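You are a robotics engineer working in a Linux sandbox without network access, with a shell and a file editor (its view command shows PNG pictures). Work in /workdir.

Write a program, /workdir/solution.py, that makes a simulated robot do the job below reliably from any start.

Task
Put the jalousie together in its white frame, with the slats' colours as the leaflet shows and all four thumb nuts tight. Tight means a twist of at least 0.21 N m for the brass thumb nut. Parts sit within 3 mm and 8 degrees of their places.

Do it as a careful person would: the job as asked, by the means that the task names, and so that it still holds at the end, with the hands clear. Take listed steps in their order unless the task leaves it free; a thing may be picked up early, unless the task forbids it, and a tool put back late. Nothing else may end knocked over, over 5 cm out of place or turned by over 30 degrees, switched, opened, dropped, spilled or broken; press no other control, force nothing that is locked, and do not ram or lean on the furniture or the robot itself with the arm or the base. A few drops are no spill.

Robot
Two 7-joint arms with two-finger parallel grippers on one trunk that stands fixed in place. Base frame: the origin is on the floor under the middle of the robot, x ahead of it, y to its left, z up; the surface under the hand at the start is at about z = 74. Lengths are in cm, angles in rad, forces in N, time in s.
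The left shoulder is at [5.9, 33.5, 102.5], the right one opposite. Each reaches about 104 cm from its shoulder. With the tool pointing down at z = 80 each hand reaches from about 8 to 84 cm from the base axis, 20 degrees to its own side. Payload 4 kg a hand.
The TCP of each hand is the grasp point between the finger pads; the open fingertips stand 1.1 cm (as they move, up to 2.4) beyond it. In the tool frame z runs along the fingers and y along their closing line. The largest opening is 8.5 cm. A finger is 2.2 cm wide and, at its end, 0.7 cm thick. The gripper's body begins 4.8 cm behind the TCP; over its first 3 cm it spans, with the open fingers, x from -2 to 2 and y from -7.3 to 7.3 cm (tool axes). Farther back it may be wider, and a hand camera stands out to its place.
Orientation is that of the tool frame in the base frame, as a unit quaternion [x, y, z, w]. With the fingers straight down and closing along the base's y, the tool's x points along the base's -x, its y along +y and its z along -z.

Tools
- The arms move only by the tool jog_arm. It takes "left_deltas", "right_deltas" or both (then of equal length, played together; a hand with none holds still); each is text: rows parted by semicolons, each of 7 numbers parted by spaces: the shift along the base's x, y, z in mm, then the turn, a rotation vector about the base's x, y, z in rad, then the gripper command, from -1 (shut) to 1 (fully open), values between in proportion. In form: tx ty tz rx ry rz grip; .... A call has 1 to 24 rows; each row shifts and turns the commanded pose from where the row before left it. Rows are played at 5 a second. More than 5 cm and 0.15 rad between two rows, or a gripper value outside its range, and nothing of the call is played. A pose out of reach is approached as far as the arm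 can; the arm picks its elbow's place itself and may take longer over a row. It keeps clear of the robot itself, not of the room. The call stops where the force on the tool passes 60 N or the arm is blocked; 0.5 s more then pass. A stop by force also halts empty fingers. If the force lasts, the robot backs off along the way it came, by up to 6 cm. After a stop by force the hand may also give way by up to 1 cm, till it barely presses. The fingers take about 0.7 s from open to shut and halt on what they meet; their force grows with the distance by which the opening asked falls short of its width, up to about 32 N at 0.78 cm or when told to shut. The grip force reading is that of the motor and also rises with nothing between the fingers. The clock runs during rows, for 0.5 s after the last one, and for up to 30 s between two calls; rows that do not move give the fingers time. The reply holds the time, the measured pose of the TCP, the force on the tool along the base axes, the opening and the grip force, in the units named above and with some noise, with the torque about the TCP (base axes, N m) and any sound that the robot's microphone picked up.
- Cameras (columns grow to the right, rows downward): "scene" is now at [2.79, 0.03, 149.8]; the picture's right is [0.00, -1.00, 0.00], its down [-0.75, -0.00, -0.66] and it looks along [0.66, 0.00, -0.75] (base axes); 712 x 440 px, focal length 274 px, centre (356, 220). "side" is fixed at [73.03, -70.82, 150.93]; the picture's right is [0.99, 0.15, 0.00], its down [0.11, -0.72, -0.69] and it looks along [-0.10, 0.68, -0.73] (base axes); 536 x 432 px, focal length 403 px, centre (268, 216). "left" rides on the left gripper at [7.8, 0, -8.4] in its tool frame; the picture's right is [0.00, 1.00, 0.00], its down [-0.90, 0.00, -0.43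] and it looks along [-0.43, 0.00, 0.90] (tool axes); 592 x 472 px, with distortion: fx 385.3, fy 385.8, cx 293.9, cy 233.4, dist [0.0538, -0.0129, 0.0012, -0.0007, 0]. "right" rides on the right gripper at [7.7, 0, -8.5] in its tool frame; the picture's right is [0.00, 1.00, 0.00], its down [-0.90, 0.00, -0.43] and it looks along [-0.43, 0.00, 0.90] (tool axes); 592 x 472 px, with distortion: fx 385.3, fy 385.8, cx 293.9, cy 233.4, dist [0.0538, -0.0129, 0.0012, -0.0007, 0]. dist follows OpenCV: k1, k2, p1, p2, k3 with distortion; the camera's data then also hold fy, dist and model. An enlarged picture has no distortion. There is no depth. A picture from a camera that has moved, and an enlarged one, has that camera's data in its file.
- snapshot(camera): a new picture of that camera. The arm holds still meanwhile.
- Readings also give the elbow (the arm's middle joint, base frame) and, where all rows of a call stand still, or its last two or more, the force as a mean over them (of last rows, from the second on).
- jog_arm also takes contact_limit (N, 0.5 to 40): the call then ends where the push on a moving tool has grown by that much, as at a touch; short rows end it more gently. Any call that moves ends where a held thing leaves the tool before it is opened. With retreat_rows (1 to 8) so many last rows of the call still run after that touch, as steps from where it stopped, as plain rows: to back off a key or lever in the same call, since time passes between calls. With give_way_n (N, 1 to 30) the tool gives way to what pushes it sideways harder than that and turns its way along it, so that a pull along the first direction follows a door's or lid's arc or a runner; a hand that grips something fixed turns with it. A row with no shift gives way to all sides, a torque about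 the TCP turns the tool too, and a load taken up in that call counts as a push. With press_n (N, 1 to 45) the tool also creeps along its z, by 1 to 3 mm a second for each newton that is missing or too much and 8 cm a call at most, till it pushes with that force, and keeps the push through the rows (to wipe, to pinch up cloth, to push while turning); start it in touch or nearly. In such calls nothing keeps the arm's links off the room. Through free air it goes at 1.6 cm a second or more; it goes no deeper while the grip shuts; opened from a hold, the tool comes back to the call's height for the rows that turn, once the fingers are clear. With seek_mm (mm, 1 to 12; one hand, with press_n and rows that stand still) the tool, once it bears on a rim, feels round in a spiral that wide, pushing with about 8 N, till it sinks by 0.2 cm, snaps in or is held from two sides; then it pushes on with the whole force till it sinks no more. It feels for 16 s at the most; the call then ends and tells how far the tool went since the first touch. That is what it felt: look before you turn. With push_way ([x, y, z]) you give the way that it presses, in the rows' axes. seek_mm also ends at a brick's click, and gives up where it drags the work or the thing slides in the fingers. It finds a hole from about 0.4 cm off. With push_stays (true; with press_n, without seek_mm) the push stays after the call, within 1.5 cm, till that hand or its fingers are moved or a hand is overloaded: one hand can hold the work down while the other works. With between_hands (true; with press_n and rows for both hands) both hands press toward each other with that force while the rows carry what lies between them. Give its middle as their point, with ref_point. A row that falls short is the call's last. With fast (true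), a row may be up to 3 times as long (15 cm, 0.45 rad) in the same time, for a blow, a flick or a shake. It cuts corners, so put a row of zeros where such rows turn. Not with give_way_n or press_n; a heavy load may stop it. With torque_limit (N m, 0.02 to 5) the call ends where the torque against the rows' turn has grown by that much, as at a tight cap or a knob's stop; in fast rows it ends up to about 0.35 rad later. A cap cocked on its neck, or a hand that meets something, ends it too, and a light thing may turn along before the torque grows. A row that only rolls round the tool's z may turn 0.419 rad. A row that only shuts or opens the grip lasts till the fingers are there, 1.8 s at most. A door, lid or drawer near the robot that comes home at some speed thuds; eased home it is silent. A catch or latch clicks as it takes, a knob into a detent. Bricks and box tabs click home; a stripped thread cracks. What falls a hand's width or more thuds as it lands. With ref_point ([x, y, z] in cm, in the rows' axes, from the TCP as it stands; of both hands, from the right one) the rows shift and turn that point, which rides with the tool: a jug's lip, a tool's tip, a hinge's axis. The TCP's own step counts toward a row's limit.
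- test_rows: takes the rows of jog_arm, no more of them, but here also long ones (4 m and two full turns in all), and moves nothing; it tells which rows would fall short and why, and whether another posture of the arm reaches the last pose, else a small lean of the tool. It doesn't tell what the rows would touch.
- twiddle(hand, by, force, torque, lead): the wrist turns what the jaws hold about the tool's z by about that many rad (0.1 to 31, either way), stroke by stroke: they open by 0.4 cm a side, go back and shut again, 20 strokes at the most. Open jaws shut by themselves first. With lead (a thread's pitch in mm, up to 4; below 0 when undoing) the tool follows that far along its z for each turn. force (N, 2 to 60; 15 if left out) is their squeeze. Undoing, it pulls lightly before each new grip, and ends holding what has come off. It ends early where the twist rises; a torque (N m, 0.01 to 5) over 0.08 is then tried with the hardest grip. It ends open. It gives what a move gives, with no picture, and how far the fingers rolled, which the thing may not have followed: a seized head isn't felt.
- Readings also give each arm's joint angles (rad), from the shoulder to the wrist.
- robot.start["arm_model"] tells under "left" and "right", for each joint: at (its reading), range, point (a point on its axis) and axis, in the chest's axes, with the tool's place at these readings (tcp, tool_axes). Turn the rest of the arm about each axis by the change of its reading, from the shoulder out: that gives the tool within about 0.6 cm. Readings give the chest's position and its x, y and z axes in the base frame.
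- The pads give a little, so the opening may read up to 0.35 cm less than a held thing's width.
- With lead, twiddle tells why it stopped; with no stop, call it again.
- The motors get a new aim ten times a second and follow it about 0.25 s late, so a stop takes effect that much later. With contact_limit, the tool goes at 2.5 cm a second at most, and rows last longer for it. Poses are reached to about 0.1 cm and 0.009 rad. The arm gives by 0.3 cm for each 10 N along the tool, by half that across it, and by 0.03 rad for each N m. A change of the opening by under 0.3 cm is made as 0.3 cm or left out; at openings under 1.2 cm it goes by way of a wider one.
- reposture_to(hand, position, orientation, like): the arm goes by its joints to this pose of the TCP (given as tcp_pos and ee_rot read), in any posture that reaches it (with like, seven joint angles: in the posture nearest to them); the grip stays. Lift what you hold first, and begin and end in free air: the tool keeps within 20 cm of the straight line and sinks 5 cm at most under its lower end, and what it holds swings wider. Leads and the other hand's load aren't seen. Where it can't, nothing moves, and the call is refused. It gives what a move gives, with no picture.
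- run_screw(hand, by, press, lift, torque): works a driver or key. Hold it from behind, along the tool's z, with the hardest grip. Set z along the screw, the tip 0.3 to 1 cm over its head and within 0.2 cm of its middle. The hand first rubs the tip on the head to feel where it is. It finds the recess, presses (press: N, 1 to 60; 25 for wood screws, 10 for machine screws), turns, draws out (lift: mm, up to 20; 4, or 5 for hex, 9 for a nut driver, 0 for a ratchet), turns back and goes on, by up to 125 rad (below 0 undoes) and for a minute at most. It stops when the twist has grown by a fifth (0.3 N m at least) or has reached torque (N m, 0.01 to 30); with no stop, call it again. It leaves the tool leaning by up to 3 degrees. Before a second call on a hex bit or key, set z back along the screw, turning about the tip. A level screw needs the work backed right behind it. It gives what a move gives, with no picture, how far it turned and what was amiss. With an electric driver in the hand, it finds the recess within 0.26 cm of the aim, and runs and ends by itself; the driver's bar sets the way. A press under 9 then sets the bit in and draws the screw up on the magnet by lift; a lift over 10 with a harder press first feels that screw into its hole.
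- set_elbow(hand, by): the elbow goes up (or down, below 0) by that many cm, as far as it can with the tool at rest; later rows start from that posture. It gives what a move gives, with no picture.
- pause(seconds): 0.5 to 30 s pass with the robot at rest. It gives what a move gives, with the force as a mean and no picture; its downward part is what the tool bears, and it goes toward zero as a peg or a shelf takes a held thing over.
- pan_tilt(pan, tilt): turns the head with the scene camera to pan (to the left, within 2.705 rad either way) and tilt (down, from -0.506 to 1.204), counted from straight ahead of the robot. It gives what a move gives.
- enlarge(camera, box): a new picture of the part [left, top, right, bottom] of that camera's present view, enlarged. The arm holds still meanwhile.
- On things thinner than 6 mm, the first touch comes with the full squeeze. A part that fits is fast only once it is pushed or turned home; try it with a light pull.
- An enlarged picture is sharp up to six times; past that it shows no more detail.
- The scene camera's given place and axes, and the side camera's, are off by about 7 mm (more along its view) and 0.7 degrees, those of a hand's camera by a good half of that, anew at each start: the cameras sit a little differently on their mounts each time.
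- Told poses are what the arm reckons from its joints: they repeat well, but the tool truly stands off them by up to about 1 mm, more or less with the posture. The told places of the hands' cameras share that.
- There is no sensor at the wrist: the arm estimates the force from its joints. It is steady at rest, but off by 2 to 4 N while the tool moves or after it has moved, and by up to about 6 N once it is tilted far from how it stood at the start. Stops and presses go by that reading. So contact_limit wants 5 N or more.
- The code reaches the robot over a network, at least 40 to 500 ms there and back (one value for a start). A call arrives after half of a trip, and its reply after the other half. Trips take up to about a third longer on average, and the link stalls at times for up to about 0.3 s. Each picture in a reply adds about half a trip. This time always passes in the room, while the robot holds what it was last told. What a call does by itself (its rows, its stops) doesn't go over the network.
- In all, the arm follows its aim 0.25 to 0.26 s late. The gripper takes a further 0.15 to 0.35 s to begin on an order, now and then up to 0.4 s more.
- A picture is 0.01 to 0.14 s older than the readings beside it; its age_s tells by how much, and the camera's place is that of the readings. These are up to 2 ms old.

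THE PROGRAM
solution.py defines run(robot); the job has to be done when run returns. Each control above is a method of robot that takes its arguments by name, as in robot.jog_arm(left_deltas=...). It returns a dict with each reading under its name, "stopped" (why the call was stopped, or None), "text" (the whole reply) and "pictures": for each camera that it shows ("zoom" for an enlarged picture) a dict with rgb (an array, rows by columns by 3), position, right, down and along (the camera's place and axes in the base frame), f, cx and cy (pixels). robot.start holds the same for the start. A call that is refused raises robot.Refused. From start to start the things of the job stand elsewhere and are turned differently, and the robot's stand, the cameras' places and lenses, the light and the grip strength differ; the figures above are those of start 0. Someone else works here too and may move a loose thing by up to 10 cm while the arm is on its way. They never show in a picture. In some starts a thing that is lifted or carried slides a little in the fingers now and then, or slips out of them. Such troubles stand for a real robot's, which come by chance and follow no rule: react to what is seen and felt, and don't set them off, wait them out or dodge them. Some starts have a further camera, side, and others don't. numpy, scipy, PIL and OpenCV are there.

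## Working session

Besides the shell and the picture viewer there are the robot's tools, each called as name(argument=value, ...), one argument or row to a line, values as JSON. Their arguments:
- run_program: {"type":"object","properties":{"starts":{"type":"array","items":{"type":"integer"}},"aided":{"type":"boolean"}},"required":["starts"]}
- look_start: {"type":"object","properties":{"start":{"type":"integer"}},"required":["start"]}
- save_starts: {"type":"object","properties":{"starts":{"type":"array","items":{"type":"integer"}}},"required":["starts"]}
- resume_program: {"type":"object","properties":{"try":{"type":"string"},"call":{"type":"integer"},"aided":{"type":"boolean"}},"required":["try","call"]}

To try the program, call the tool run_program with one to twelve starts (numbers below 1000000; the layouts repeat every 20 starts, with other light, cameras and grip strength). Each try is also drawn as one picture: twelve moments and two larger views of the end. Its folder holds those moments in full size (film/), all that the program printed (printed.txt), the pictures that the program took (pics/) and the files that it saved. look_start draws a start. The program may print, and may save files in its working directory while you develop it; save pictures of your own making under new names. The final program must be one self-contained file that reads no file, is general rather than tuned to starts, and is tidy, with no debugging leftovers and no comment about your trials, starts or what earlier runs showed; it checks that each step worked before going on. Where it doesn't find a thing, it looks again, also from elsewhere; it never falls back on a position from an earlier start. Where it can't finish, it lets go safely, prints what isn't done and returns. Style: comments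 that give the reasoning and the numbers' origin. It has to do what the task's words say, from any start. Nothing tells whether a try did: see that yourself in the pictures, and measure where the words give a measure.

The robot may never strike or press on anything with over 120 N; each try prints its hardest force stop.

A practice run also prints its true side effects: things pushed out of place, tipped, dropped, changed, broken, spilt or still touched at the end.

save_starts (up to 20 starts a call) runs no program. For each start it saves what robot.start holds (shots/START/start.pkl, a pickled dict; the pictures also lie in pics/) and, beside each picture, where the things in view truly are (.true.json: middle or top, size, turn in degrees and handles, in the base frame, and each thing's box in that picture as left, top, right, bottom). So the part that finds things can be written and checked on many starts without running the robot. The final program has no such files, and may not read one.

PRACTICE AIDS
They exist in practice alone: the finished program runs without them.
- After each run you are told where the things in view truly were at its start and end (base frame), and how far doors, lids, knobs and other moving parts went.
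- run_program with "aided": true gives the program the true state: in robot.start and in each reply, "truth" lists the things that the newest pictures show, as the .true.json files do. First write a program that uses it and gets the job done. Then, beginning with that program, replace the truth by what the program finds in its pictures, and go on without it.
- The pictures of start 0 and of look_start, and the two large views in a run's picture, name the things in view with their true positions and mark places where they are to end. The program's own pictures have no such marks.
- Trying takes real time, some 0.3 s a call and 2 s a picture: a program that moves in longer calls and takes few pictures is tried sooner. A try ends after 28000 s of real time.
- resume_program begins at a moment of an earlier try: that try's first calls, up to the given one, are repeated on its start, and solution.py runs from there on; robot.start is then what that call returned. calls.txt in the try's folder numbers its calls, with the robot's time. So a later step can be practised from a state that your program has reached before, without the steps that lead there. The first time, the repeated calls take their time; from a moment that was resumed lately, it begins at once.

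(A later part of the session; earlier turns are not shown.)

```bash
cd /workdir && cat src/c_arm.py src/d_bench.py
```

```text
# ------------------------------------------------------------------------------------- arms

class Trouble(Exception):
    """A step went wrong; a fresh look and another try may mend it."""


DOWN = turn("x", 180)       # the tool pointing down, with its camera on the far side
WIDE = 8.5                  # the largest opening
HOVER = 7.0                 # this far back along the tool, the hand camera has a grip point mid-picture


def attitude(yaw=0, lean=0, roll=0):
    """A tool orientation; lean brings the wrist toward the robot, roll takes it to the right."""
    return turn("z", yaw) @ turn("x", roll) @ turn("y", -lean) @ DOWN


def back(distance):
    return shift(z=-distance)


def fingertip(gap):
    """How far the tips stand beyond the TCP: 2.4 nearly shut, 1.1 wide open, on the linkage's arc."""
    return 2.38 - 1.28 * (max(gap - 1.5, 0) / 7) ** 2


@functools.lru_cache(None)
def gripper(gap):
    """The hand as boxes in the tool's axes, from its data sheet and from pictures of it."""
    tip, inner = fingertip(gap), gap / 2
    # A finger in steps from its chamfered end: half width, thickness, from and to behind the tip.
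    finger = ((0.7, 0.7, 0, 0.4), (1.1, 0.75, 0.4, 2.0), (1.1, 1.4, 2.0, 3.8), (1.4, 2.4, 3.8, 4.6), (1.9, 3.4, 4.6, 6.0))
    prisms = [box((-half, half), (s * inner, s * (inner + thick)), (tip - start, tip - end))
              for half, thick, start, end in finger for s in SIGNS]
    knuckle = max(6.4, inner + 3.1)
    prisms += [box((-2, 2), (-max(5, inner + 3.1), max(5, inner + 3.1)), (tip - 6, tip - 7.2)),
               box((-2, 2), (-knuckle, knuckle), (tip - 7.2, -7.8)),
               box((-4, 4), (-6.4, 6.4), (-7.8, -10)), box((-4.6, 4.6), (-4.6, 4.6), (-10, -20)),
               box((5.8, 9.8), (-2, 2), (-6.4, -11.5)),         # the camera
               box((-6.2, -3), (-1.7, 1.7), (-7.3, -11.5)),     # the block opposite
               box((4, 8), (-4.6, 4.6), (-14, -19))]            # the wrist's white housing
    return Shape(prisms, gap=1.0, drawn=False)


def between(a, b, shares):
    """Tool poses from a to b. Tilt and yaw blend apart, so the wrist never goes the long way round."""
    ends = []
    for t in (a, b):
        tilt = unit(np.cross(-UP, t[:3, 2])) * np.radians(angle(-UP, t[:3, 2]))
        ahead = Rotation.from_rotvec(-tilt).apply(t[:3, 0])
        ends.append(np.r_[t[:3, 3], tilt, np.arctan2(ahead[1], ahead[0])])
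    blend = ends[0] + np.asarray(shares)[:, None] * (ends[1] - ends[0])
    return twist(blend[:, :6]) @ twist(blend[:, 6:] * (0, 0, 0, 0, 0, 1)) @ DOWN


def trace(corners, pace):
    """One pose for each row of a way through the corners. A still row at each keeps it from being cut."""
    poses = []
    for a, b in zip(corners, corners[1:]):
        rough = between(a, b, np.linspace(0, 1, 5))
        swept = sum(apart(*pair)[1] for pair in zip(rough, rough[1:]))
        count = int(np.ceil(max(apart(a, b)[0] / pace, swept / min(7.5, 4 * pace))))    # a row may turn 8.6 deg
        if apart(a, b)[0] + swept > 1e-3:
            poses += [*between(a, b, np.arange(1, count + 1) / count), b]
    return poses or [corners[-1]]


class Arm:
    """One arm: its reach, its commanded pose (aim), and the part it holds (at grasp, from the tool)."""

    HOME = [0, 0.5, 0, 1.8, 0, 0.8, 0]      # joint angles with the elbow up and the wrist untwisted

    def __init__(self, link, name):
        self.link, self.name, self.side = link, name, 1 if name == "left" else -1
        model = link.robot.start["arm_model"][name]
        joints = np.array(model["point"] + [model["tcp"]]) + link.robot.start["chest position"]
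        self.shoulder = joints[1]
        self.upper, self.fore, self.hand = np.linalg.norm(np.diff(joints[[1, 3, 5, 7]], axis=0), axis=1)
        self.home = pose((32, 58 * self.side, 100)) @ DOWN      # beside the work, out of the head's sight
        self.camera = inverse(self.pose) @ View(link.robot.start["pictures"][name]).told
        self.aim, self.asked = self.pose, WIDE
        self.held = self.grasp = self.width = None

    def reading(self, what):
        return np.array(self.link.last[self.name + "_" + what])

    @property
    def pose(self):
        return pose(self.reading("tcp_pos"), Rotation.from_quat(self.reading("ee_rot")).as_matrix())

    @property
    def gap(self):
        return float(self.reading("finger_gap"))

    def solids(self):
        return gripper(round(self.gap, 1)).placed(self.pose)

    def strain(self, poses):
        """How awkward tool poses are with the elbow up: 0 at ease, 4 at a joint's limit, inf beyond reach."""
        way = poses[..., :3, 2]
        to = poses[..., :3, 3] - self.hand * way - self.shoulder
        reach = np.linalg.norm(to, axis=-1, keepdims=True)
        hinge = unit(np.cross((0, 0.15 * self.side, 1), to))
        along = np.clip((self.upper ** 2 - self.fore ** 2 + reach ** 2) / (2 * reach), -self.upper, self.upper)
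        forearm = to - along * unit(to) - np.sqrt(self.upper ** 2 - along ** 2) * np.cross(unit(to), hinge)
        wrist = np.cross(forearm, way)
        bend, swing, roll = (np.degrees(np.arccos(np.clip((unit(a) * unit(b)).sum(-1), -1, 1))) for a, b in (
            (forearm, way), (hinge, wrist), (wrist, -poses[..., :3, 1])))
        reach, full = reach[..., 0], self.upper + self.fore
        # Each term is 1 where its joint is as near its end, or the wrist as near straight, as works well.
        terms = ((reach - full + 9) / 7.5, (36 - reach) / 10, (35 - bend) / 22, (bend - 85) / 25,
                 (swing - 30) / 90, (roll - 30) / 120, (way[..., 2] + 0.7) / 0.35)
        return np.where(reach < full - 0.9, 4 * sum(np.maximum(term, 0) ** 2 for term in terms), np.inf)

    def raised(self, t, level):
        """The pose t at no less than this height; a stretched arm has to draw in as it rises."""
        t = moved(t, max(0, level - t[2, 3]) * UP)
        inward = unit((self.shoulder - t[:3, 3]) * (1, 1, 0))
        ways = np.array([moved(t, distance * inward) for distance in np.arange(0, 6, 0.5)])
        return ways[np.isfinite(self.strain(ways)).argmax()]

    def rows(self, poses, gaps=()):
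        """The rows from the present aim through the poses, as the robot takes them."""
        steps = [step(a, b) for a, b in zip([self.aim, *poses], poses)]
        return {self.name + "_deltas": ";".join(
            " ".join("%.5f" % v for v in (*by[:3] * 10, *by[3:], 2 * gap / WIDE - 1))
            for by, gap in zip(steps, gaps or itertools.repeat(self.asked)))}

    def play(self, poses, gaps=(), give=0.45, **options):
        """Go through the poses, one to a row; tells whether the last was reached without a stop.

        gaps: the jaws' opening in each row; give: how far a load may keep the tool from its aim.
        """
        for first in range(0, len(poses), 24):
            batch, openings = poses[first:first + 24], gaps[first:first + 24]
            reply = self.link.call("jog_arm", **self.rows(batch, openings), **options)
            self.asked = openings[-1] if openings else self.asked
            # A row out of reach isn't reported as a stop, but like one it resets the commanded pose.
            distance, degrees = apart(self.pose, batch[-1])
            arrived = not reply["stopped"] and distance < give and degrees < 6 * give
            self.aim = batch[-1] if arrived else self.pose
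            if self.held and self.gap < 0.4 * self.width:
                part = self.let_go()
                part.lose()
                raise Trouble("a %s slipped out of the %s hand" % (part.kind.name, self.name))
            if not arrived:
                return False
        return True

    def move(self, *corners, pace=4.0):
        if not self.play(trace([self.aim, *corners], pace)):
            raise Trouble("the %s arm stopped short (%s)" % (self.name, self.link.last["stopped"]))

    def toward(self, target):
        """The aim that brings the measured pose to target: the joints stick by up to a millimetre."""
        return stepped(self.aim, step(self.pose, target))

    def settle(self, target):
        for _ in range(3):
            distance, degrees = apart(self.pose, target)
            if distance < 0.035 and degrees < 0.13:
                break
            self.move(self.toward(target), pace=2.0)

    def feel(self, target, limit=7, pace=0.2):
        """Creep to target, stopping at a touch; tells how far short of it the tool is, along its way.

        The force reading wanders by 4 N, hence the limit. At 1 cm/s a stop comes 2.5 mm late: 8 N more.
        """
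        way = unit(target[:3, 3] - self.pose[:3, 3])
        self.play(trace([self.aim, self.toward(target)], pace), contact_limit=limit)
        return way @ (target[:3, 3] - self.pose[:3, 3])

    def jaws(self, gap):
        self.play([self.aim], [gap], give=1.0)

    def let_go(self):
        """Book the held part as lying where the hand has it."""
        part, self.held = self.held, None
        part.pose = self.pose @ self.grasp
        return part

    def can_follow(self, poses):
        """The robot's own verdict on a way: it knows the present posture and the other arm."""
        some = [poses[i] for i in sorted(set(np.linspace(0, len(poses) - 1, 24).round().astype(int)))]
        return self.name + " hand would fall short" not in self.link.robot.test_rows(**self.rows(some))

    def swing_to(self, target):
        """Go by the joints, which also untwists the arm. For free air only."""
        try:
            self.link.call("reposture_to", hand=self.name, position=target[:3, 3].tolist(), like=self.HOME,
                           orientation=Rotation.from_matrix(target[:3, :3]).as_quat().tolist())
        except self.link.robot.Refused as why:
            raise Trouble("the %s arm has no way to its pose (%s)" % (self.name, why))
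        self.aim = target if apart(self.pose, target)[0] < 0.45 else self.pose


class Link:
    """The robot and its latest readings."""

    def __init__(self, robot):
        self.robot, self.last = robot, robot.start

    def call(self, control, **arguments):
        self.last = {**self.last, **getattr(self.robot, control)(**arguments)}
        return self.last


# ------------------------------------------------------------------------------------ parts

# tool: the tool's pose in the part's axes; width: what the jaws then span; opening: to get round it;
# scrape: how much farther the tool goes to take it, so that the tips brush what it lies on.
Grip = namedtuple("Grip", "tool width opening cost scrape", defaults=[0, 0])
# flips: turns that leave it looking the same; turns: orientations to search from, a reach apart at
# its ends; viewing: camera distance that shows it whole; least: cm2 of its colour worth a look.
Kind = namedtuple("Kind", "name shape flips turns reach viewing least")


def bar_grip(top, sink, lean, along, width):
    """The tool over a bar's top face, with the fingertips' lowest corner sink below that face."""
    slant = np.radians(abs(lean))
    past = (sink - 0.7 * np.sin(slant)) / np.cos(slant)
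    return shift(along, 0, top) @ attitude(lean=lean) @ back(fingertip(width) - past)


def turns(yaws, pitches, rolls):
    return np.array([turn("z", a) @ turn("y", b) @ turn("x", c) for a in yaws for b in pitches for c in rolls])


BAR_FLIPS = np.array([np.eye(4)] + [turn(axis, 180) for axis in "xyz"])
SLAT = Kind("slat", SLAT_SHAPE, BAR_FLIPS,
            turns(range(0, 180, 10), (0, 12, -12, 25, -25), range(0, 180, 30)), 1.0, 25, 3.0)
BATTEN = Kind("batten", BATTEN_SHAPE, BAR_FLIPS,
              turns(range(0, 180, 6), (0, 6, -6, 13, -13), range(0, 180, 45)), 1.0, 32, 15.0)
NUT = Kind("nut", NUT_SHAPE, turns(range(0, 360, 60), [0], [0]),
           np.array([t @ turn("z", spin) for spin in (0, 20, 40) for t in [np.eye(4), DOWN, *(
               turn("z", a) @ turn("y", b) for b in range(22, 160, 22) for a in range(0, 360, 24))]]), 0.5, 19, 1.0)

# A slat is held by its top 1.3 cm: then it is 1.5 cm into its slot before the fingers near the frame.
# An opening of 1.8 leaves 6 mm to the slat and 8 mm to its neighbours in the rack.
SLOT_GRIPS = [Grip(bar_grip(2, 1.3, lean, 0, 0.6), 0.6, 1.8, abs(lean - 15) / 20) for lean in (15, 25, 5, 35)]
FACE_GRIPS = [Grip(bar_grip(2, sink, lean, along, 0.6), 0.6, 1.8, abs(lean - 15) / 20 + abs(along) / 2 + 3 * (1.3 - sink))
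              for lean in (15, 0, 30, -15, 45, -30) for along in (0, 2, -2, 4, -4) for sink in (1.3, 0.8)]
# A slat that lies flat can only be taken by its edges. Tips that are 2 mm off the table ride over it.
EDGE_GRIPS = [Grip(turn("x", 90) @ bar_grip(0.3, sink, lean, along, 4.0), 4.0, opening,
                   abs(lean - 10) / 20 + abs(along) / 4 + 3 * (0.9 - sink) + (5.0 - opening), max(0, 0.63 - sink))
              for lean in (0, 15, -15, 30) for along in (-2.5, 2.5, -4.5, 4.5, 0)
              for sink in (0.9, 0.48) for opening in (5.0, 4.5)]
BATTEN_GRIPS = [Grip(bar_grip(0.5, sink, lean, along, 2.8), 2.8, 4.0, abs(lean - 20) / 30 + abs(along) / 3 + 2 * (1.2 - sink))
                for lean in (20, 10, 30, 0, 40, -15) for along in (0, -3, 3) for sink in (1.2, 0.8)]
SIDE_GRIPS = [Grip(turn("x", 90) @ bar_grip(1.4, 1.3, lean, along, 1.0), 1.0, 2.2, 2 + abs(along) / 3)
              for lean in (0, 15, 30) for along in (0, -4, 4)]


def nut_grip(lean, past, spin=0):
    """The tips end past cm beyond the hexagon's middle: at 0.75 they clear the batten by 2.5 mm.

    The jaws close farthest, to 2.52, and hold steadiest where they meet two of its corners.
    """
    width = 2.9 * np.cos(np.radians(30 - abs(spin)))
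    return Grip(turn("z", 30 + spin) @ shift(z=0.35) @ attitude(lean=lean) @ back(fingertip(width) - past),
                width, width + 1.2, abs(lean) / 60 + abs(spin) / 30 + 3 * (0.75 - past))


WRENCH_GRIPS = [nut_grip(lean, past) for lean in (0, 10, 20, 30, 40, 45) for past in (0.75, 0.5)]
ANY_NUT_GRIPS = [nut_grip(lean, past, spin) for lean in range(-165, 181, 15) for past in (0.75, 0.4, 0.05, -0.2)
                 for spin in (0, 15, -15, 30)]


# Tilts at which a part may be let go on the table, the best first. A batten on its narrow side tips over
# from 20 degrees on. A nut rights itself from up to 38 degrees; one that is upside down is too far round
# for a single grip, and first goes on its side. A nut is tilted about the line that its jaws close along.
SLAT_RESTS = [np.eye(4)]
BATTEN_RESTS = turns([0], [0], (0, 45, -45))
NUT_RESTS, NUT_SIDE_RESTS = ([turn("y", tilt) @ turn("z", spin) for tilt in tilts for spin in (-30, -60)]
                             for tilts in ((0, 18, -18), (90, 105)))


class Part:
    """A loose part. pose is None while it isn't found; sure once a hand camera has measured it."""

    def __init__(self, kind, colour):
        self.kind, self.colour = kind, colour
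        self.pose = self.last_place = None
        self.sure = self.fitted = False
        self.blocked = 0        # how often no grip fitted it

    def lose(self):
        if self.pose is not None:
            self.last_place = self.pose[:3, 3]
        self.pose, self.sure = None, False

    def nearest_flip(self, t, like):
        """The pose t, relabelled by the part's symmetry to be nearest to like."""
        return min(t @ self.kind.flips, key=lambda flipped: apart(flipped, like)[1])


# -------------------------------------------------------------------- the bench and the ways

@functools.lru_cache(None)
def swept_hand(opening, width):
    """Points on the hand as it comes in along its axis and then closes."""
    return np.vstack([gripper(round(width, 1)).skin] + [gripper(round(opening, 1)).skin - d * UP for d in (0, 1.5, 3.5, HOVER)])


# poses: those that the part goes through at this goal, the one where it is let go first.
Goal = namedtuple("Goal", "cost poses")
Plan = namedtuple("Plan", "cost arm grip flip skew goal")


class Bench:
    """What is known to stand on the table, and how the arms get about among it."""

    CELL, MAP_FROM = 0.5, np.array([-30.0, -60.0])      # the map of the table, in the frame's axes

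    def __init__(self, robot):
        self.link = Link(robot)
        self.left, self.right = self.arms = Arm(self.link, "left"), Arm(self.link, "right")
        self.frame = self.bare = None
        self.table = 74.0       # as told, until the frame's height is measured
        self.fixtures = []
        self.slats = [Part(SLAT, colour) for colour in ("yellow", "teal") for _ in range(4)]
        self.battens = [Part(BATTEN, "white") for _ in range(2)]
        self.nuts = [Part(NUT, "yellow") for _ in range(4)]

    def other(self, arm):
        return self.right if arm is self.left else self.left

    def part_solids(self, but=None, colour=None, sure=False):
        return [solid for part in self.slats + self.battens + self.nuts
                if part is not but and part.pose is not None and colour in (None, part.colour) and part.sure >= sure
                for solid in part.kind.shape.placed(part.pose)]

    def solids(self, but=None):
        return self.fixtures + FRAME.placed(self.frame) + self.part_solids(but)

    def before_leaflets(self, points):
        """How far points are in front of the leaflets. These stand 4 cm behind the frame and are
        26.5 cm high; some lean back, and one that is turned about leans out over its foot."""
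        local = apply(inverse(self.frame), points)
        height = local[..., 2] + FRAME_HEIGHT
        return np.maximum(13 + np.clip(0.73 * (26.5 - height), 0, 0.5 * np.abs(height)) - local[..., 0], height - 27)

    def room(self, points, solids, enough=3.0):
        """The least distance of points from the table, the leaflets and the solids, up to enough."""
        least = min(enough, points[:, 2].min() - self.table, self.before_leaflets(points).min())
        points = points[points[:, 2] < max(solid.centre[2] + min(solid.radius, 8) for solid in solids) + enough]
        low, high = points.min(0, initial=FAR), points.max(0, initial=-FAR)
        for solid in solids:
            if np.linalg.norm(np.clip(solid.centre, low, high) - solid.centre) < solid.radius + least and least > 0:
                least = min(least, solid.distance(points).min())
        return least

    def bare_around(self, points):
        """The radius of bare table under each point."""
        cells = (apply(inverse(self.frame), points)[..., :2] - self.MAP_FROM) / self.CELL
        return ndimage.map_coordinates(self.bare, np.moveaxis(cells, -1, 0), order=1)

    def spots(self, part, near):
        """Poses for a part to rest in on bare table in front of the frame, the best first."""
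        places = np.array([(x, y, -FRAME_HEIGHT) for x in np.arange(-22, -9, 0.5) for y in range(-32, 40, 2)])
        half = part.kind.shape.corners[:, 0].max()
        footprints = apply(self.frame, places[:, None] + np.linspace(-half, half, 9)[:, None] * (0, 1, 0))
        bare = self.bare_around(footprints).min(1)
        # Beyond 6.5 cm, room to topple without leaving the table, a short carry counts for more.
        merit = np.minimum(bare, 6.5) - 0.04 * np.linalg.norm(footprints[:, 4] - near, axis=1)
        chosen = []
        for i in np.argsort(-merit):
            if bare[i] > 3 and all(np.linalg.norm(places[i] - places[j]) > 3.5 for j in chosen):
                chosen.append(i)
                t = self.frame @ pose(places[i]) @ turn("z", 90) @ shift(z=-part.kind.shape.corners[:, 2].min())
                if self.room(apply(t, part.kind.shape.skin) + 1.5 * UP, self.solids(part)) > 1.4:
                    yield t

    def cheapest(self, arm, tools, costs, grip, solids, bound):
        """Of the rows of tool poses, the cheapest that the arm reaches without touching: cost, index."""
        strain = np.maximum(arm.strain(tools), arm.strain(tools @ back(4))).max(1)
        totals, best = np.where(strain < 5, costs + strain, np.inf), None
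        for i in np.argsort(totals):
            if totals[i] >= bound:
                break
            points = np.vstack([apply(t, swept_hand(grip.opening, grip.width)) for t in tools[i]])
            room = self.room(points, solids, 0.6)
            if room > 0.07:
                # Things that aren't modelled, like another kit's, can only stand where the table isn't bare.
                low = points[points[:, 2] < self.table + 3]
                total = totals[i] + 4 * (0.6 - room) + (np.mean(self.bare_around(low) < 0.5) if len(low) else 0)
                if total < bound:
                    bound, best = total, i
        return bound, best

    def plan(self, part, start, goals, grips, arms, extra=(), skews=(0,)):
        """The cheapest arm and grip that take the part from the pose start and bring it to a goal."""
        solids, best, bound = self.solids(part) + list(extra), None, 30
        ends, end_costs = np.array([goal.poses for goal in goals]), np.array([goal.cost for goal in goals])
        for arm, grip in sorted(itertools.product(arms, grips), key=lambda choice: choice[1].cost):
            # Jaws that come a little askew set the part straight as they close, but push it about.
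            tips = shift(z=fingertip(grip.width) - 0.5)
            picks = [(flip, tips @ turn("x", a) @ inverse(tips), abs(a) / 2) for flip in part.kind.flips for a in skews]
            tools = np.array([[start @ flip @ grip.tool @ skew] for flip, skew, _ in picks])
            cost, pick = self.cheapest(arm, tools, grip.cost + np.array([p[2] for p in picks]), grip, solids, bound)
            if pick is not None:
                release = grip._replace(opening=min(grip.opening, grip.width + (0.65 if grip.width < 1 else 1.2)))
                cost, end = self.cheapest(arm, ends @ grip.tool, cost + end_costs, release, solids, bound)
                if end is not None:
                    best, bound = Plan(cost, arm, grip, *picks[pick][:2], goals[end]), cost
        return best

    def routes(self, arm, end):
        """Corners of clear ways to the tool pose end, the lowest first: what slips has less far to fall."""
        start, solids = arm.aim, self.solids() + self.other(arm).solids()
        cloud = gripper(round(max(arm.gap, arm.asked), 1)).skin
        if arm.held:
            cloud, margin, floor = np.vstack([cloud, apply(arm.grasp, arm.held.kind.shape.skin)]), 0.9, 0
        else:
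            margin, floor = 2.5, self.table + 13       # high enough for the things that aren't modelled
        margin = min(self.room(apply(t, cloud), solids, margin) for t in (start, end)) - 0.05
        ahead = self.frame[:3, 0]
        front = min(start[:3, 3] @ ahead, end[:3, 3] @ ahead)
        for rise in (0, 0.7, 1.5, 2.5, 3.5, 5, 7, 10, 14):
            level = max(floor, min(start[2, 3], end[2, 3])) + rise
            a, b = arm.raised(start, level), arm.raised(end, level)
            # Straight across, or drawn toward the robot first: out of the rack, or away from the leaflets.
            for via in [()] + [[moved(t, (front - more - t[:3, 3] @ ahead) * ahead) for t in (a, b)] for more in (0, 8)[:1 + (not arm.held)]]:
                corners = [a, *via, b, end]
                poses = np.array(trace([start] + corners, 1.0 if arm.held else 2.5))
                points = (cloud @ poses[:, :3, :3].swapaxes(1, 2) + poses[:, None, :3, 3]).reshape(-1, 3)
                if arm.strain(poses).max() < max(12, arm.strain(start) + 1) and self.room(points, solids, margin) >= margin:
                    yield corners

    def travel(self, arm, end):
        for corners in itertools.islice(self.routes(arm, end), 4):
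            if arm.can_follow(trace([arm.aim] + corners, 4.0)):
                return arm.move(*corners, pace=3.0 if arm.held else 4.5)
        # The present posture is in the way: change it well above the table and clear of the leaflets.
        start, above = (arm.raised(moved(t, -max(0, 18 - self.before_leaflets(t[:3, 3])) * self.frame[:3, 0]),
                                   self.table + 20) for t in (arm.aim, end))
        arm.move(arm.raised(arm.aim, min(arm.aim[2, 3] + 5, start[2, 3])), start)
        arm.swing_to(above)
        for corners in itertools.islice(self.routes(arm, end), 1):
            return arm.move(*corners, pace=3.0)
        raise Trouble("no clear way for the %s arm" % arm.name)

    def park(self, *arms):
        for arm in arms:
            if apart(arm.aim, arm.home)[0] > 2:
                self.travel(arm, arm.home)
                arm.swing_to(arm.home)
```

```bash
cd /workdir && cat src/e_find.py
```

```text
# ---------------------------------------------------------------------------------- finding

VIEW_ATTITUDES = np.array([attitude(yaw, lean, roll) for yaw in range(-80, 81, 20)
                           for lean in range(0, 51, 10) for roll in (0, 17, -17, 35, -35)])


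class Finder(Bench):
    """Calibrates the cameras and finds the parts."""

    def __init__(self, robot):
        super().__init__(robot)
        self.mounts = {camera: np.eye(4) for camera in ("scene", "left", "right")}
        self.overview = None

    def view(self, picture, camera):
        return View(picture, self.mounts[camera], self.left.solids() + self.right.solids())

    def snap(self, camera):
        return self.view(self.link.call("snapshot", camera=camera)["pictures"][camera], camera)

    def zoom(self, point, half_width):
        """The scene camera's picture of so many cm to each side of a point; sharp up to six times."""
        whole = np.array([self.overview.width, self.overview.height])
        size = whole * np.clip(2 * half_width * self.overview.scale(point) / whole[0], 1 / 6, 1)
        corner = np.clip(self.overview.project(point)[0] - size / 2, 0, whole - size)
        reply = self.link.call("enlarge", camera="scene", box=[int(round(v)) for v in (*corner, *corner + size)])
        return self.view(reply["pictures"]["zoom"], "scene")

    def viewpoint(self, arm, point, distance, wish, unlike=()):
        """Cost and tool pose for a look at point, near the attitude wished and unlike the given views."""
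        tools = VIEW_ATTITUDES.copy()
        cameras = tools @ arm.camera
        tools[:, :3, 3] = point - distance * cameras[:, :3, 2] - cameras[:, :3, 3]
        costs = arm.strain(tools) + np.array([apart(t, wish)[1] for t in VIEW_ATTITUDES]) / 15
        for view in unlike:     # two views fix a thing's depth if they are 25 degrees apart
            costs += np.maximum(0, 25 - angle(cameras[:, :3, 2], point - view.eye)) / 3
        solids = self.solids()
        for i in np.argsort(costs)[:np.count_nonzero(costs < 14)]:
            points = apply(tools[i], gripper(WIDE).skin)
            if self.room(points, solids) > 2.5 and points[:, 2].min() > self.table + 7.5:
                return costs[i], tools[i]
        return np.inf, None

    def look(self, arm, point, distance, wish=attitude(lean=20), unlike=()):
        tool = self.viewpoint(arm, point, distance, wish, unlike)[1]
        if tool is None:
            raise Trouble("the %s hand can't look there" % arm.name)
        self.park(self.other(arm))
        arm.asked = WIDE        # open fingers hide the least
        self.travel(arm, tool)
        return self.snap(arm.name)

    def look_twice(self, point, distance):
        """Two views of a point by the hand that gets there best."""
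        arm = min(self.arms, key=lambda a: self.viewpoint(a, point, distance, attitude(lean=20))[0]
                  - 0.03 * a.side * (point[1] - self.frame[1, 3]))
        first = self.look(arm, point, distance)
        return [first, self.look(arm, point, distance, attitude(lean=20, roll=-25 * arm.side), [first])]

    # The frame and the cameras.

    def frame_in(self, view, guess, reach):
        """The frame's pose as this one view has it, within reach cm of the guess; None if it isn't there."""
        guess = Fit([view], FRAME_OUTLINE, "white").search(grid_of(guess, reach, reach, 0.5, (-2, 0, 2)), 0.5, keep=4)[0]
        fit = Fit([view], FRAME, "white")
        # A camera is off most along its view, and the row of slots has false fits near the true one.
        found = max((fit.adjust(moved(guess, share * (guess[:3, 3] - view.eye)), (1,) * 6, reaches=(0.5, 0.3, 0.2, 0.12, 0.07, 0.04))
                     for share in (0, -0.025, 0.025)), key=fit.quality)
        return found if min(fit.quality(found)) > 0.72 else None

    def find_frame(self):
        """Search all the table within the arms' reach; returns the close view and the frame's pose in it."""
        for tilt in (0.9, 1.05, 0.75):
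            self.link.call("pan_tilt", pan=0, tilt=tilt)
            self.link.call("pause", seconds=0.5)
            self.overview = self.snap("scene")
            seeds = grid_of(shift(62, 0, self.table + FRAME_HEIGHT), 28, 40, 1.5, range(-32, 33, 8))
            for guess in Fit([self.overview], FRAME_OUTLINE, "white").search(seeds, 1.5, level=True, keep=6)[:3]:
                view = self.zoom(guess[:3, 3], 20)
                found = self.frame_in(view, guess, 1)
                if found is not None:
                    self.frame = guess
                    return view, found
        raise Trouble("the frame isn't to be seen")

    def calibrate(self):
        """Fix the frame's pose and the three cameras' mounts from several views of the frame."""
        scene, in_scene = self.find_frame()
        start, sightings = self.frame, []
        # Turns about all three axes show a mount's shift; a sideways move alone shows its roll.
        for arm, count in ((self.right, 5), (self.left, 3)):
            views = []
            for y, yaw, lean, roll in ((-6, 0, 20, 0), (6, 0, 20, 0), (0, 20, 20, 35), (0, 80, 40, 0), (0, -20, 0, 0))[:count]:
                view = self.look(arm, apply(start, (-2, -arm.side * y, 0)), 27, attitude(-arm.side * yaw, lean, -arm.side * roll))
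                found = self.frame_in(view, start, 3)
                if found is not None:
                    views.append((view.told, apply(inverse(view.pose) @ found, FRAME.corners[::12])))
            if len(views) < count - 1:
                raise Trouble("the %s camera doesn't see the frame" % arm.name)
            sightings.append(views)

        def unpack(x):
            return stepped(start, np.r_[x[:3], 0, 0, x[3]]), twist(x[4:].reshape(2, 6))

        def misses(x):
            frame, mounts = unpack(x)
            # A view's corners are off together by about 0.5 mm; a mount by 5 mm and 0.4 degrees.
            return np.concatenate([(apply(inverse(told @ mount) @ frame, FRAME.corners[::12]) - seen).ravel() / (0.05 * np.sqrt(len(seen)))
                                   for views, mount in zip(sightings, mounts) for told, seen in views]
                                  + [x[4:] / np.tile(np.repeat([0.5, 0.007], 3), 2)])

        self.frame, (self.mounts["right"], self.mounts["left"]) = unpack(least_squares(misses, np.zeros(16), x_scale="jac").x)
        self.mounts["scene"] = inverse(scene.told) @ self.frame @ inverse(in_scene) @ scene.pose
        self.table = self.frame[2, 3] - FRAME_HEIGHT
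        self.fixtures = BRACKETS.placed(self.frame @ shift(z=-FRAME_HEIGHT))

    def register(self, view, extra=()):
        """Correct a view's place by the frame in it: the arm is up to 1 mm off, and the frame has play."""
        fit = Fit([view], FRAME, "white", self.fixtures + self.part_solids() + list(extra))
        seen = fit.adjust(self.frame, (0.12, 0.12, 0.08, 0.15, 0.15, 0.3))
        if fit.quality(seen)[0] > 0.6:
            view.pose = self.frame @ inverse(seen) @ view.pose
        return view

    def follow_frame(self):
        """Measure the frame anew, with the arms away: any push may use up its 1 mm of play."""
        self.park(*self.arms)
        fit = Fit([self.zoom(self.frame[:3, 3], 20)], FRAME, "white", self.fixtures + self.part_solids())
        found = fit.adjust(self.frame, (0.2, 0.2, 0.001, 0.001, 0.001, 0.6), level=True, reaches=(0.3, 0.2, 0.12, 0.07))
        if fit.quality(found)[0] > 0.6:
            for part in self.slats + self.battens + self.nuts:
                if part.fitted:
                    part.pose = found @ inverse(self.frame) @ part.pose
            self.frame = found

    def read_leaflet(self):
        """The slats' colours from the right, off the view from above: the largest patch of just those two."""
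        for y, half_width in ((12, 28), (32, 28), (-12, 28), (0, 50)):
            view = self.zoom(apply(self.frame, (20, y, 6)), half_width)
            r, g, b = np.moveaxis(view.image, -1, 0) + 4
            teal, yellow = (r < 0.75 * g) & (b > 0.7 * g), (b < 0.65 * r) & (g > 0.6 * r) & (g < r)
            to_cm = view.scale(apply(self.frame, (20, y, 6)))
            patch = cv2.morphologyEx((teal | yellow).astype(np.uint8), cv2.MORPH_CLOSE, np.ones((int(0.3 * to_cm) + 1,) * 2))
            patch = cv2.morphologyEx(patch, cv2.MORPH_OPEN, np.ones((int(2.5 * to_cm),) * 2))
            count, labels, stats, centres = cv2.connectedComponentsWithStats(patch)
            for i in 1 + np.argsort(-stats[1:, cv2.CC_STAT_AREA]):
                row = int(centres[i, 1])
                columns = np.flatnonzero(labels[row] == i)
                behind = self.before_leaflets(view.at_height(centres[i], self.table)) < -3
                if behind and len(columns) > 24:
                    shares = [teal[row - 2:row + 3, stripe].mean() for stripe in np.array_split(columns[::-1], 8)]
                    if sum(share > 0.6 for share in shares) == 4 and sum(share < 0.4 for share in shares) == 4:
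                        return ["teal" if share > 0.5 else "yellow" for share in shares]
        raise Trouble("the leaflet can't be read")

    def map_table(self):
        """With the arms away, note where the table shows its plain grey."""
        self.follow_frame()
        self.overview = view = self.snap("scene")
        cells = np.stack(np.meshgrid(np.arange(92), np.arange(220), indexing="ij"), -1) * self.CELL + self.MAP_FROM
        points = apply(self.frame, np.dstack([cells, np.full(cells.shape[:2], -FRAME_HEIGHT)]))
        pixels = view.project(points)[0].astype(np.float32)
        colours = np.log(cv2.remap(view.image, pixels[..., 0], pixels[..., 1], cv2.INTER_LINEAR) + 4)
        change = colours - np.median(colours[(np.abs(cells - (-13, 0)) < (3, 20)).all(-1)], axis=0)
        plain = (np.ptp(change, axis=-1) < 0.18) & (np.abs(change.mean(-1) + 0.1) < 0.4)
        self.bare = ndimage.distance_transform_edt(np.pad(ndimage.median_filter(plain, 3), 1))[1:-1, 1:-1] * self.CELL

    # The loose parts.

    def fit(self, part, views):
        twins = self.part_solids(part, part.colour) + (FRAME.placed(self.frame) if part.colour == "white" else [])
        return Fit(views, part.kind.shape, part.colour, self.solids(part), twins)

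    def laid_flat(self, part, t):
        """The pose t with its lowest face flat on what is under it; None if nothing is, within 6 mm."""
        axes = t[:3, 2:3].T if part.kind is NUT else t[:3, :3].T
        up = max([*axes, *-axes], key=lambda axis: axis[2])
        t = stepped(t, np.r_[0, 0, 0, unit(np.cross(up, UP)) * np.radians(angle(up, UP))])
        level = apply(t, part.kind.shape.corners)[:, 2].min() + 0.6
        probes = np.c_[rod(4, 0.4, (0, 0), t[:2, 3])[0], np.full(4, level)]     # the fixtures are known to 4 mm
        fall = min([level - self.table] + [solid.entry(probes, -UP).min() for solid in self.solids(part)])
        return moved(t, (0.6 - fall) * UP) if 0 < fall < 1.2 else None

    def detect(self, part, views, seeds, reach, level=False, least=0.5, expected=None):
        """The part's best pose from these seeds; None if the pictures don't bear it out.

        The likely poses, the expected one or else those that lie flat, win a near tie. Pictures tell a
        small thing's tilt poorly, and a bar whose ends are out of sight fits anywhere along itself.
        """
        fit = self.fit(part, views)
        found = list(fit.search(seeds, reach, level)[:4])
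        if level:
            slack = (0.3, 0.3, 0.1 if len(views) > 1 else 0.02, 0.3, 0.3, 4)
            likely = [] if expected is None else [fit.adjust(expected, slack, level)]
        else:
            slack = (0.3, 0.3, 0.3, 6, 6, 6)
            if part.kind is NUT:        # from afar its hexagon looks the same either way up
                found += [t @ shift(z=0.7) @ DOWN for t in found[:2]]
            # Two views may disagree on the height by 3 mm, so it is left free till the choice is made.
            flat = [fit.adjust(t, (0.3, 0.3, 0.3, 0.01, 0.01, 6), level=True)
                    for t in (self.laid_flat(part, t) for t in found) if t is not None]
            likely = [t for t in flat if self.laid_flat(part, t) is not None]
        found = np.array([fit.adjust(t, slack, level, (0.12, 0.07, 0.04)) for t in found] + likely)
        scores = fit.score(found[:, None], fit.maps(0.04, found[0, :3, 3]))[:, 0]
        scores[len(found) - len(likely):] += 0.13 * np.abs(scores.max())
        best = found[scores.argmax()]
        edges, colour = fit.quality(best)
        if not level and scores.argmax() >= len(found) - len(likely):
            best = self.laid_flat(part, best)
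        # Two things can't be in one place, but a mere guess doesn't count against a close look.
        others = self.part_solids(part, sure=part.kind is not NUT)
        inside = min([0] + [solid.distance(apply(best, part.kind.shape.face)).min() for solid in others])
        return best if edges > least and colour > 0.5 and inside > -0.25 else None

    def best_of(self, part, views, poses, slack):
        """Which of a few possible poses (families x members) the part has, refined; None if it has none."""
        fit = self.fit(part, views)
        scores = fit.score(poses, fit.maps(0.1, poses[0, 0, :3, 3]))
        found = fit.adjust(poses.reshape(-1, 4, 4)[scores.argmax()], slack, reaches=(0.12, 0.07, 0.04))
        return found if min(fit.quality(found)) > 0.55 else None

    def blobs(self, view, part):
        """Patches of the part's colour that no known thing explains, the likeliest first.

        Each comes as points along its pixels' rays, from just over what lies behind to 4.5 cm before it.
        """
        fit = self.fit(part, [view])
        pixels = np.stack(np.meshgrid(np.arange(view.width), np.arange(view.height)), -1)
        rays = view.rays(pixels)
        depth = np.minimum(view.depths(self.solids(part)), (self.table - view.eye[2]) / np.minimum(rays[..., 2], -0.05))
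        behind = view.eye + rays * depth[..., None]
        to_cm = view.focal[0] / np.median(depth)
        mask = (fit.tints[0] > 0) & (self.before_leaflets(behind) > 0.3) & (view.depths(view.blind) == FAR)
        mask &= np.abs(apply(inverse(self.frame), behind)[..., :2]).max(-1) < 56
        mask = cv2.morphologyEx(mask.astype(np.uint8), cv2.MORPH_OPEN, np.ones((int(0.35 * to_cm) + 1,) * 2))
        count, labels, stats, centres = cv2.connectedComponentsWithStats(mask)
        areas = stats[:, cv2.CC_STAT_AREA] / to_cm ** 2
        whole = part.kind.shape.area.sum() / 4      # a convex body's mean outline
        found = []
        for i in sorted(np.flatnonzero(areas[1:] > part.kind.least) + 1, key=lambda i: abs(np.log(areas[i] / whole))):
            rows, columns = np.nonzero(labels == i)
            # A thing's middle is most likely near the middle of its patch.
            order = np.argsort(np.hypot(columns - centres[i, 0], rows - centres[i, 1]))
            some = order[(np.linspace(0, 0.95, 24) ** 2 * len(order)).astype(int)]
            ways, ground = unit(rays[rows[some], columns[some]]), behind[rows[some], columns[some]]
            found.append(np.vstack([ground - d * ways for d in ((1.2, 0.5, 2.0) if part.kind is NUT else (2.0, 0.6, 3.2, 4.5))]))
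        return found

    def examine(self, part, places):
        """Look closely where the part's middle may be, and fit it in any orientation."""
        try:
            views = self.look_twice(np.median(places, axis=0), part.kind.viewing)
        except Trouble:
            return False
        seeds = np.array([pose(place) for place in places]) @ part.kind.turns[:, None]
        # Edges between faces of one colour are faint, and an upturned nut shows many of them.
        part.pose = self.detect(part, views, seeds, part.kind.reach, least=0.55 if part.kind is NUT else 0.62)
        part.sure = part.pose is not None
        return part.sure

    def lookouts(self, part):
        """Views to search in: the scene camera's, then a hand's from above, first where it was last."""
        places = [apply(self.frame, (-4, y, -2)) for y in (0, 28, -30)]
        if part.last_place is not None:
            places.sort(key=lambda place: np.linalg.norm(place - part.last_place))
            places.insert(0, part.last_place)
        for place in places:
            self.park(*self.arms)
            yield self.zoom(place, 22)
        for place in places:
            yield self.look(self.left if place[1] > self.frame[1, 3] else self.right, place, 33)

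    def locate(self, part):
        """Make sure of the part's pose, searching for it if need be."""
        if part.sure:
            return
        if part.pose is not None:
            near = part.pose[:3, 3] + part.kind.reach * np.array(list(itertools.product((0, -1, 1), repeat=3)))
            part.lose()
            if self.examine(part, near):
                return
        for view in self.lookouts(part):
            for places in self.blobs(view, part)[:2]:
                if self.examine(part, places):
                    return
        raise Trouble("a %s %s isn't to be found" % (part.colour if part.kind is SLAT else "loose", part.kind.name))

    def find_stock(self, parts, height, fixture):
        """Find parts that wait side by side, pointing away from the robot, and place their fixture."""
        self.park(*self.arms)
        kind, middles = parts[0].kind, []
        scene = self.zoom(apply(self.frame, (-3, 0, -2)), 52)
        level = pose((*self.frame[:2, 3], self.table + height), self.frame[:3, :3])
        for part in parts[::4]:
            seeds = grid_of(level, 14, 48, 0.7, (-12, -6, 0, 6, 12))
            middles.append(self.fit(part, [scene]).search(seeds, 0.7, level=True, keep=8)[0])
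        middle = pose(np.mean([t[:3, 3] for t in middles], axis=0), middles[0][:3, :3])
        views = self.look_twice(middle[:3, 3], kind.viewing + 2)
        for part in parts:
            part.pose = self.detect(part, views, grid_of(middle, 2.5, 18, 0.4, (-3, 0, 3)), 0.4, level=True)
            part.sure = part.pose is not None
        found = [part.pose for part in parts if part.sure]
        if found:
            self.fixtures += fixture.placed(pose((*np.mean(found, axis=0)[:2, 3], self.table), found[0][:3, :3]))

    def spot_nuts(self):
        """Rough poses of the loose nuts from the scene camera; anyone may have moved them since the last look."""
        self.follow_frame()
        missing = [nut for nut in self.nuts if not nut.fitted]
        for nut in missing:
            nut.lose()
        for y in (-30, 0, 28):
            if not missing:
                break
            view = self.zoom(apply(self.frame, (-4, y, -3)), 21)
            for places in self.blobs(view, missing[0])[:7]:
                while missing:      # nuts that touch make one patch
                    seeds = np.array([pose(place) for place in places]) @ NUT.turns[::2, None]
                    found = self.detect(missing[0], [view], seeds, 0.5, least=0.75)
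                    if found is None:
                        break
                    # One view leaves the distance open: the nut is as far off as it can be without sinking in.
                    ray, solids = unit(found[:3, 3] - view.eye), self.fixtures + FRAME.placed(self.frame) + self.part_solids(sure=True)
                    for distance in np.arange(-1.5, 3, 0.15):
                        t = moved(found, distance * ray)
                        if self.room(apply(t, NUT.shape.corners), solids, 0.1) < 0.05:
                            break
                    if any(nut.pose is not None and apart(nut.pose, t)[0] < 1.6 for nut in self.nuts):
                        break
                    missing.pop(0).pose = t
```

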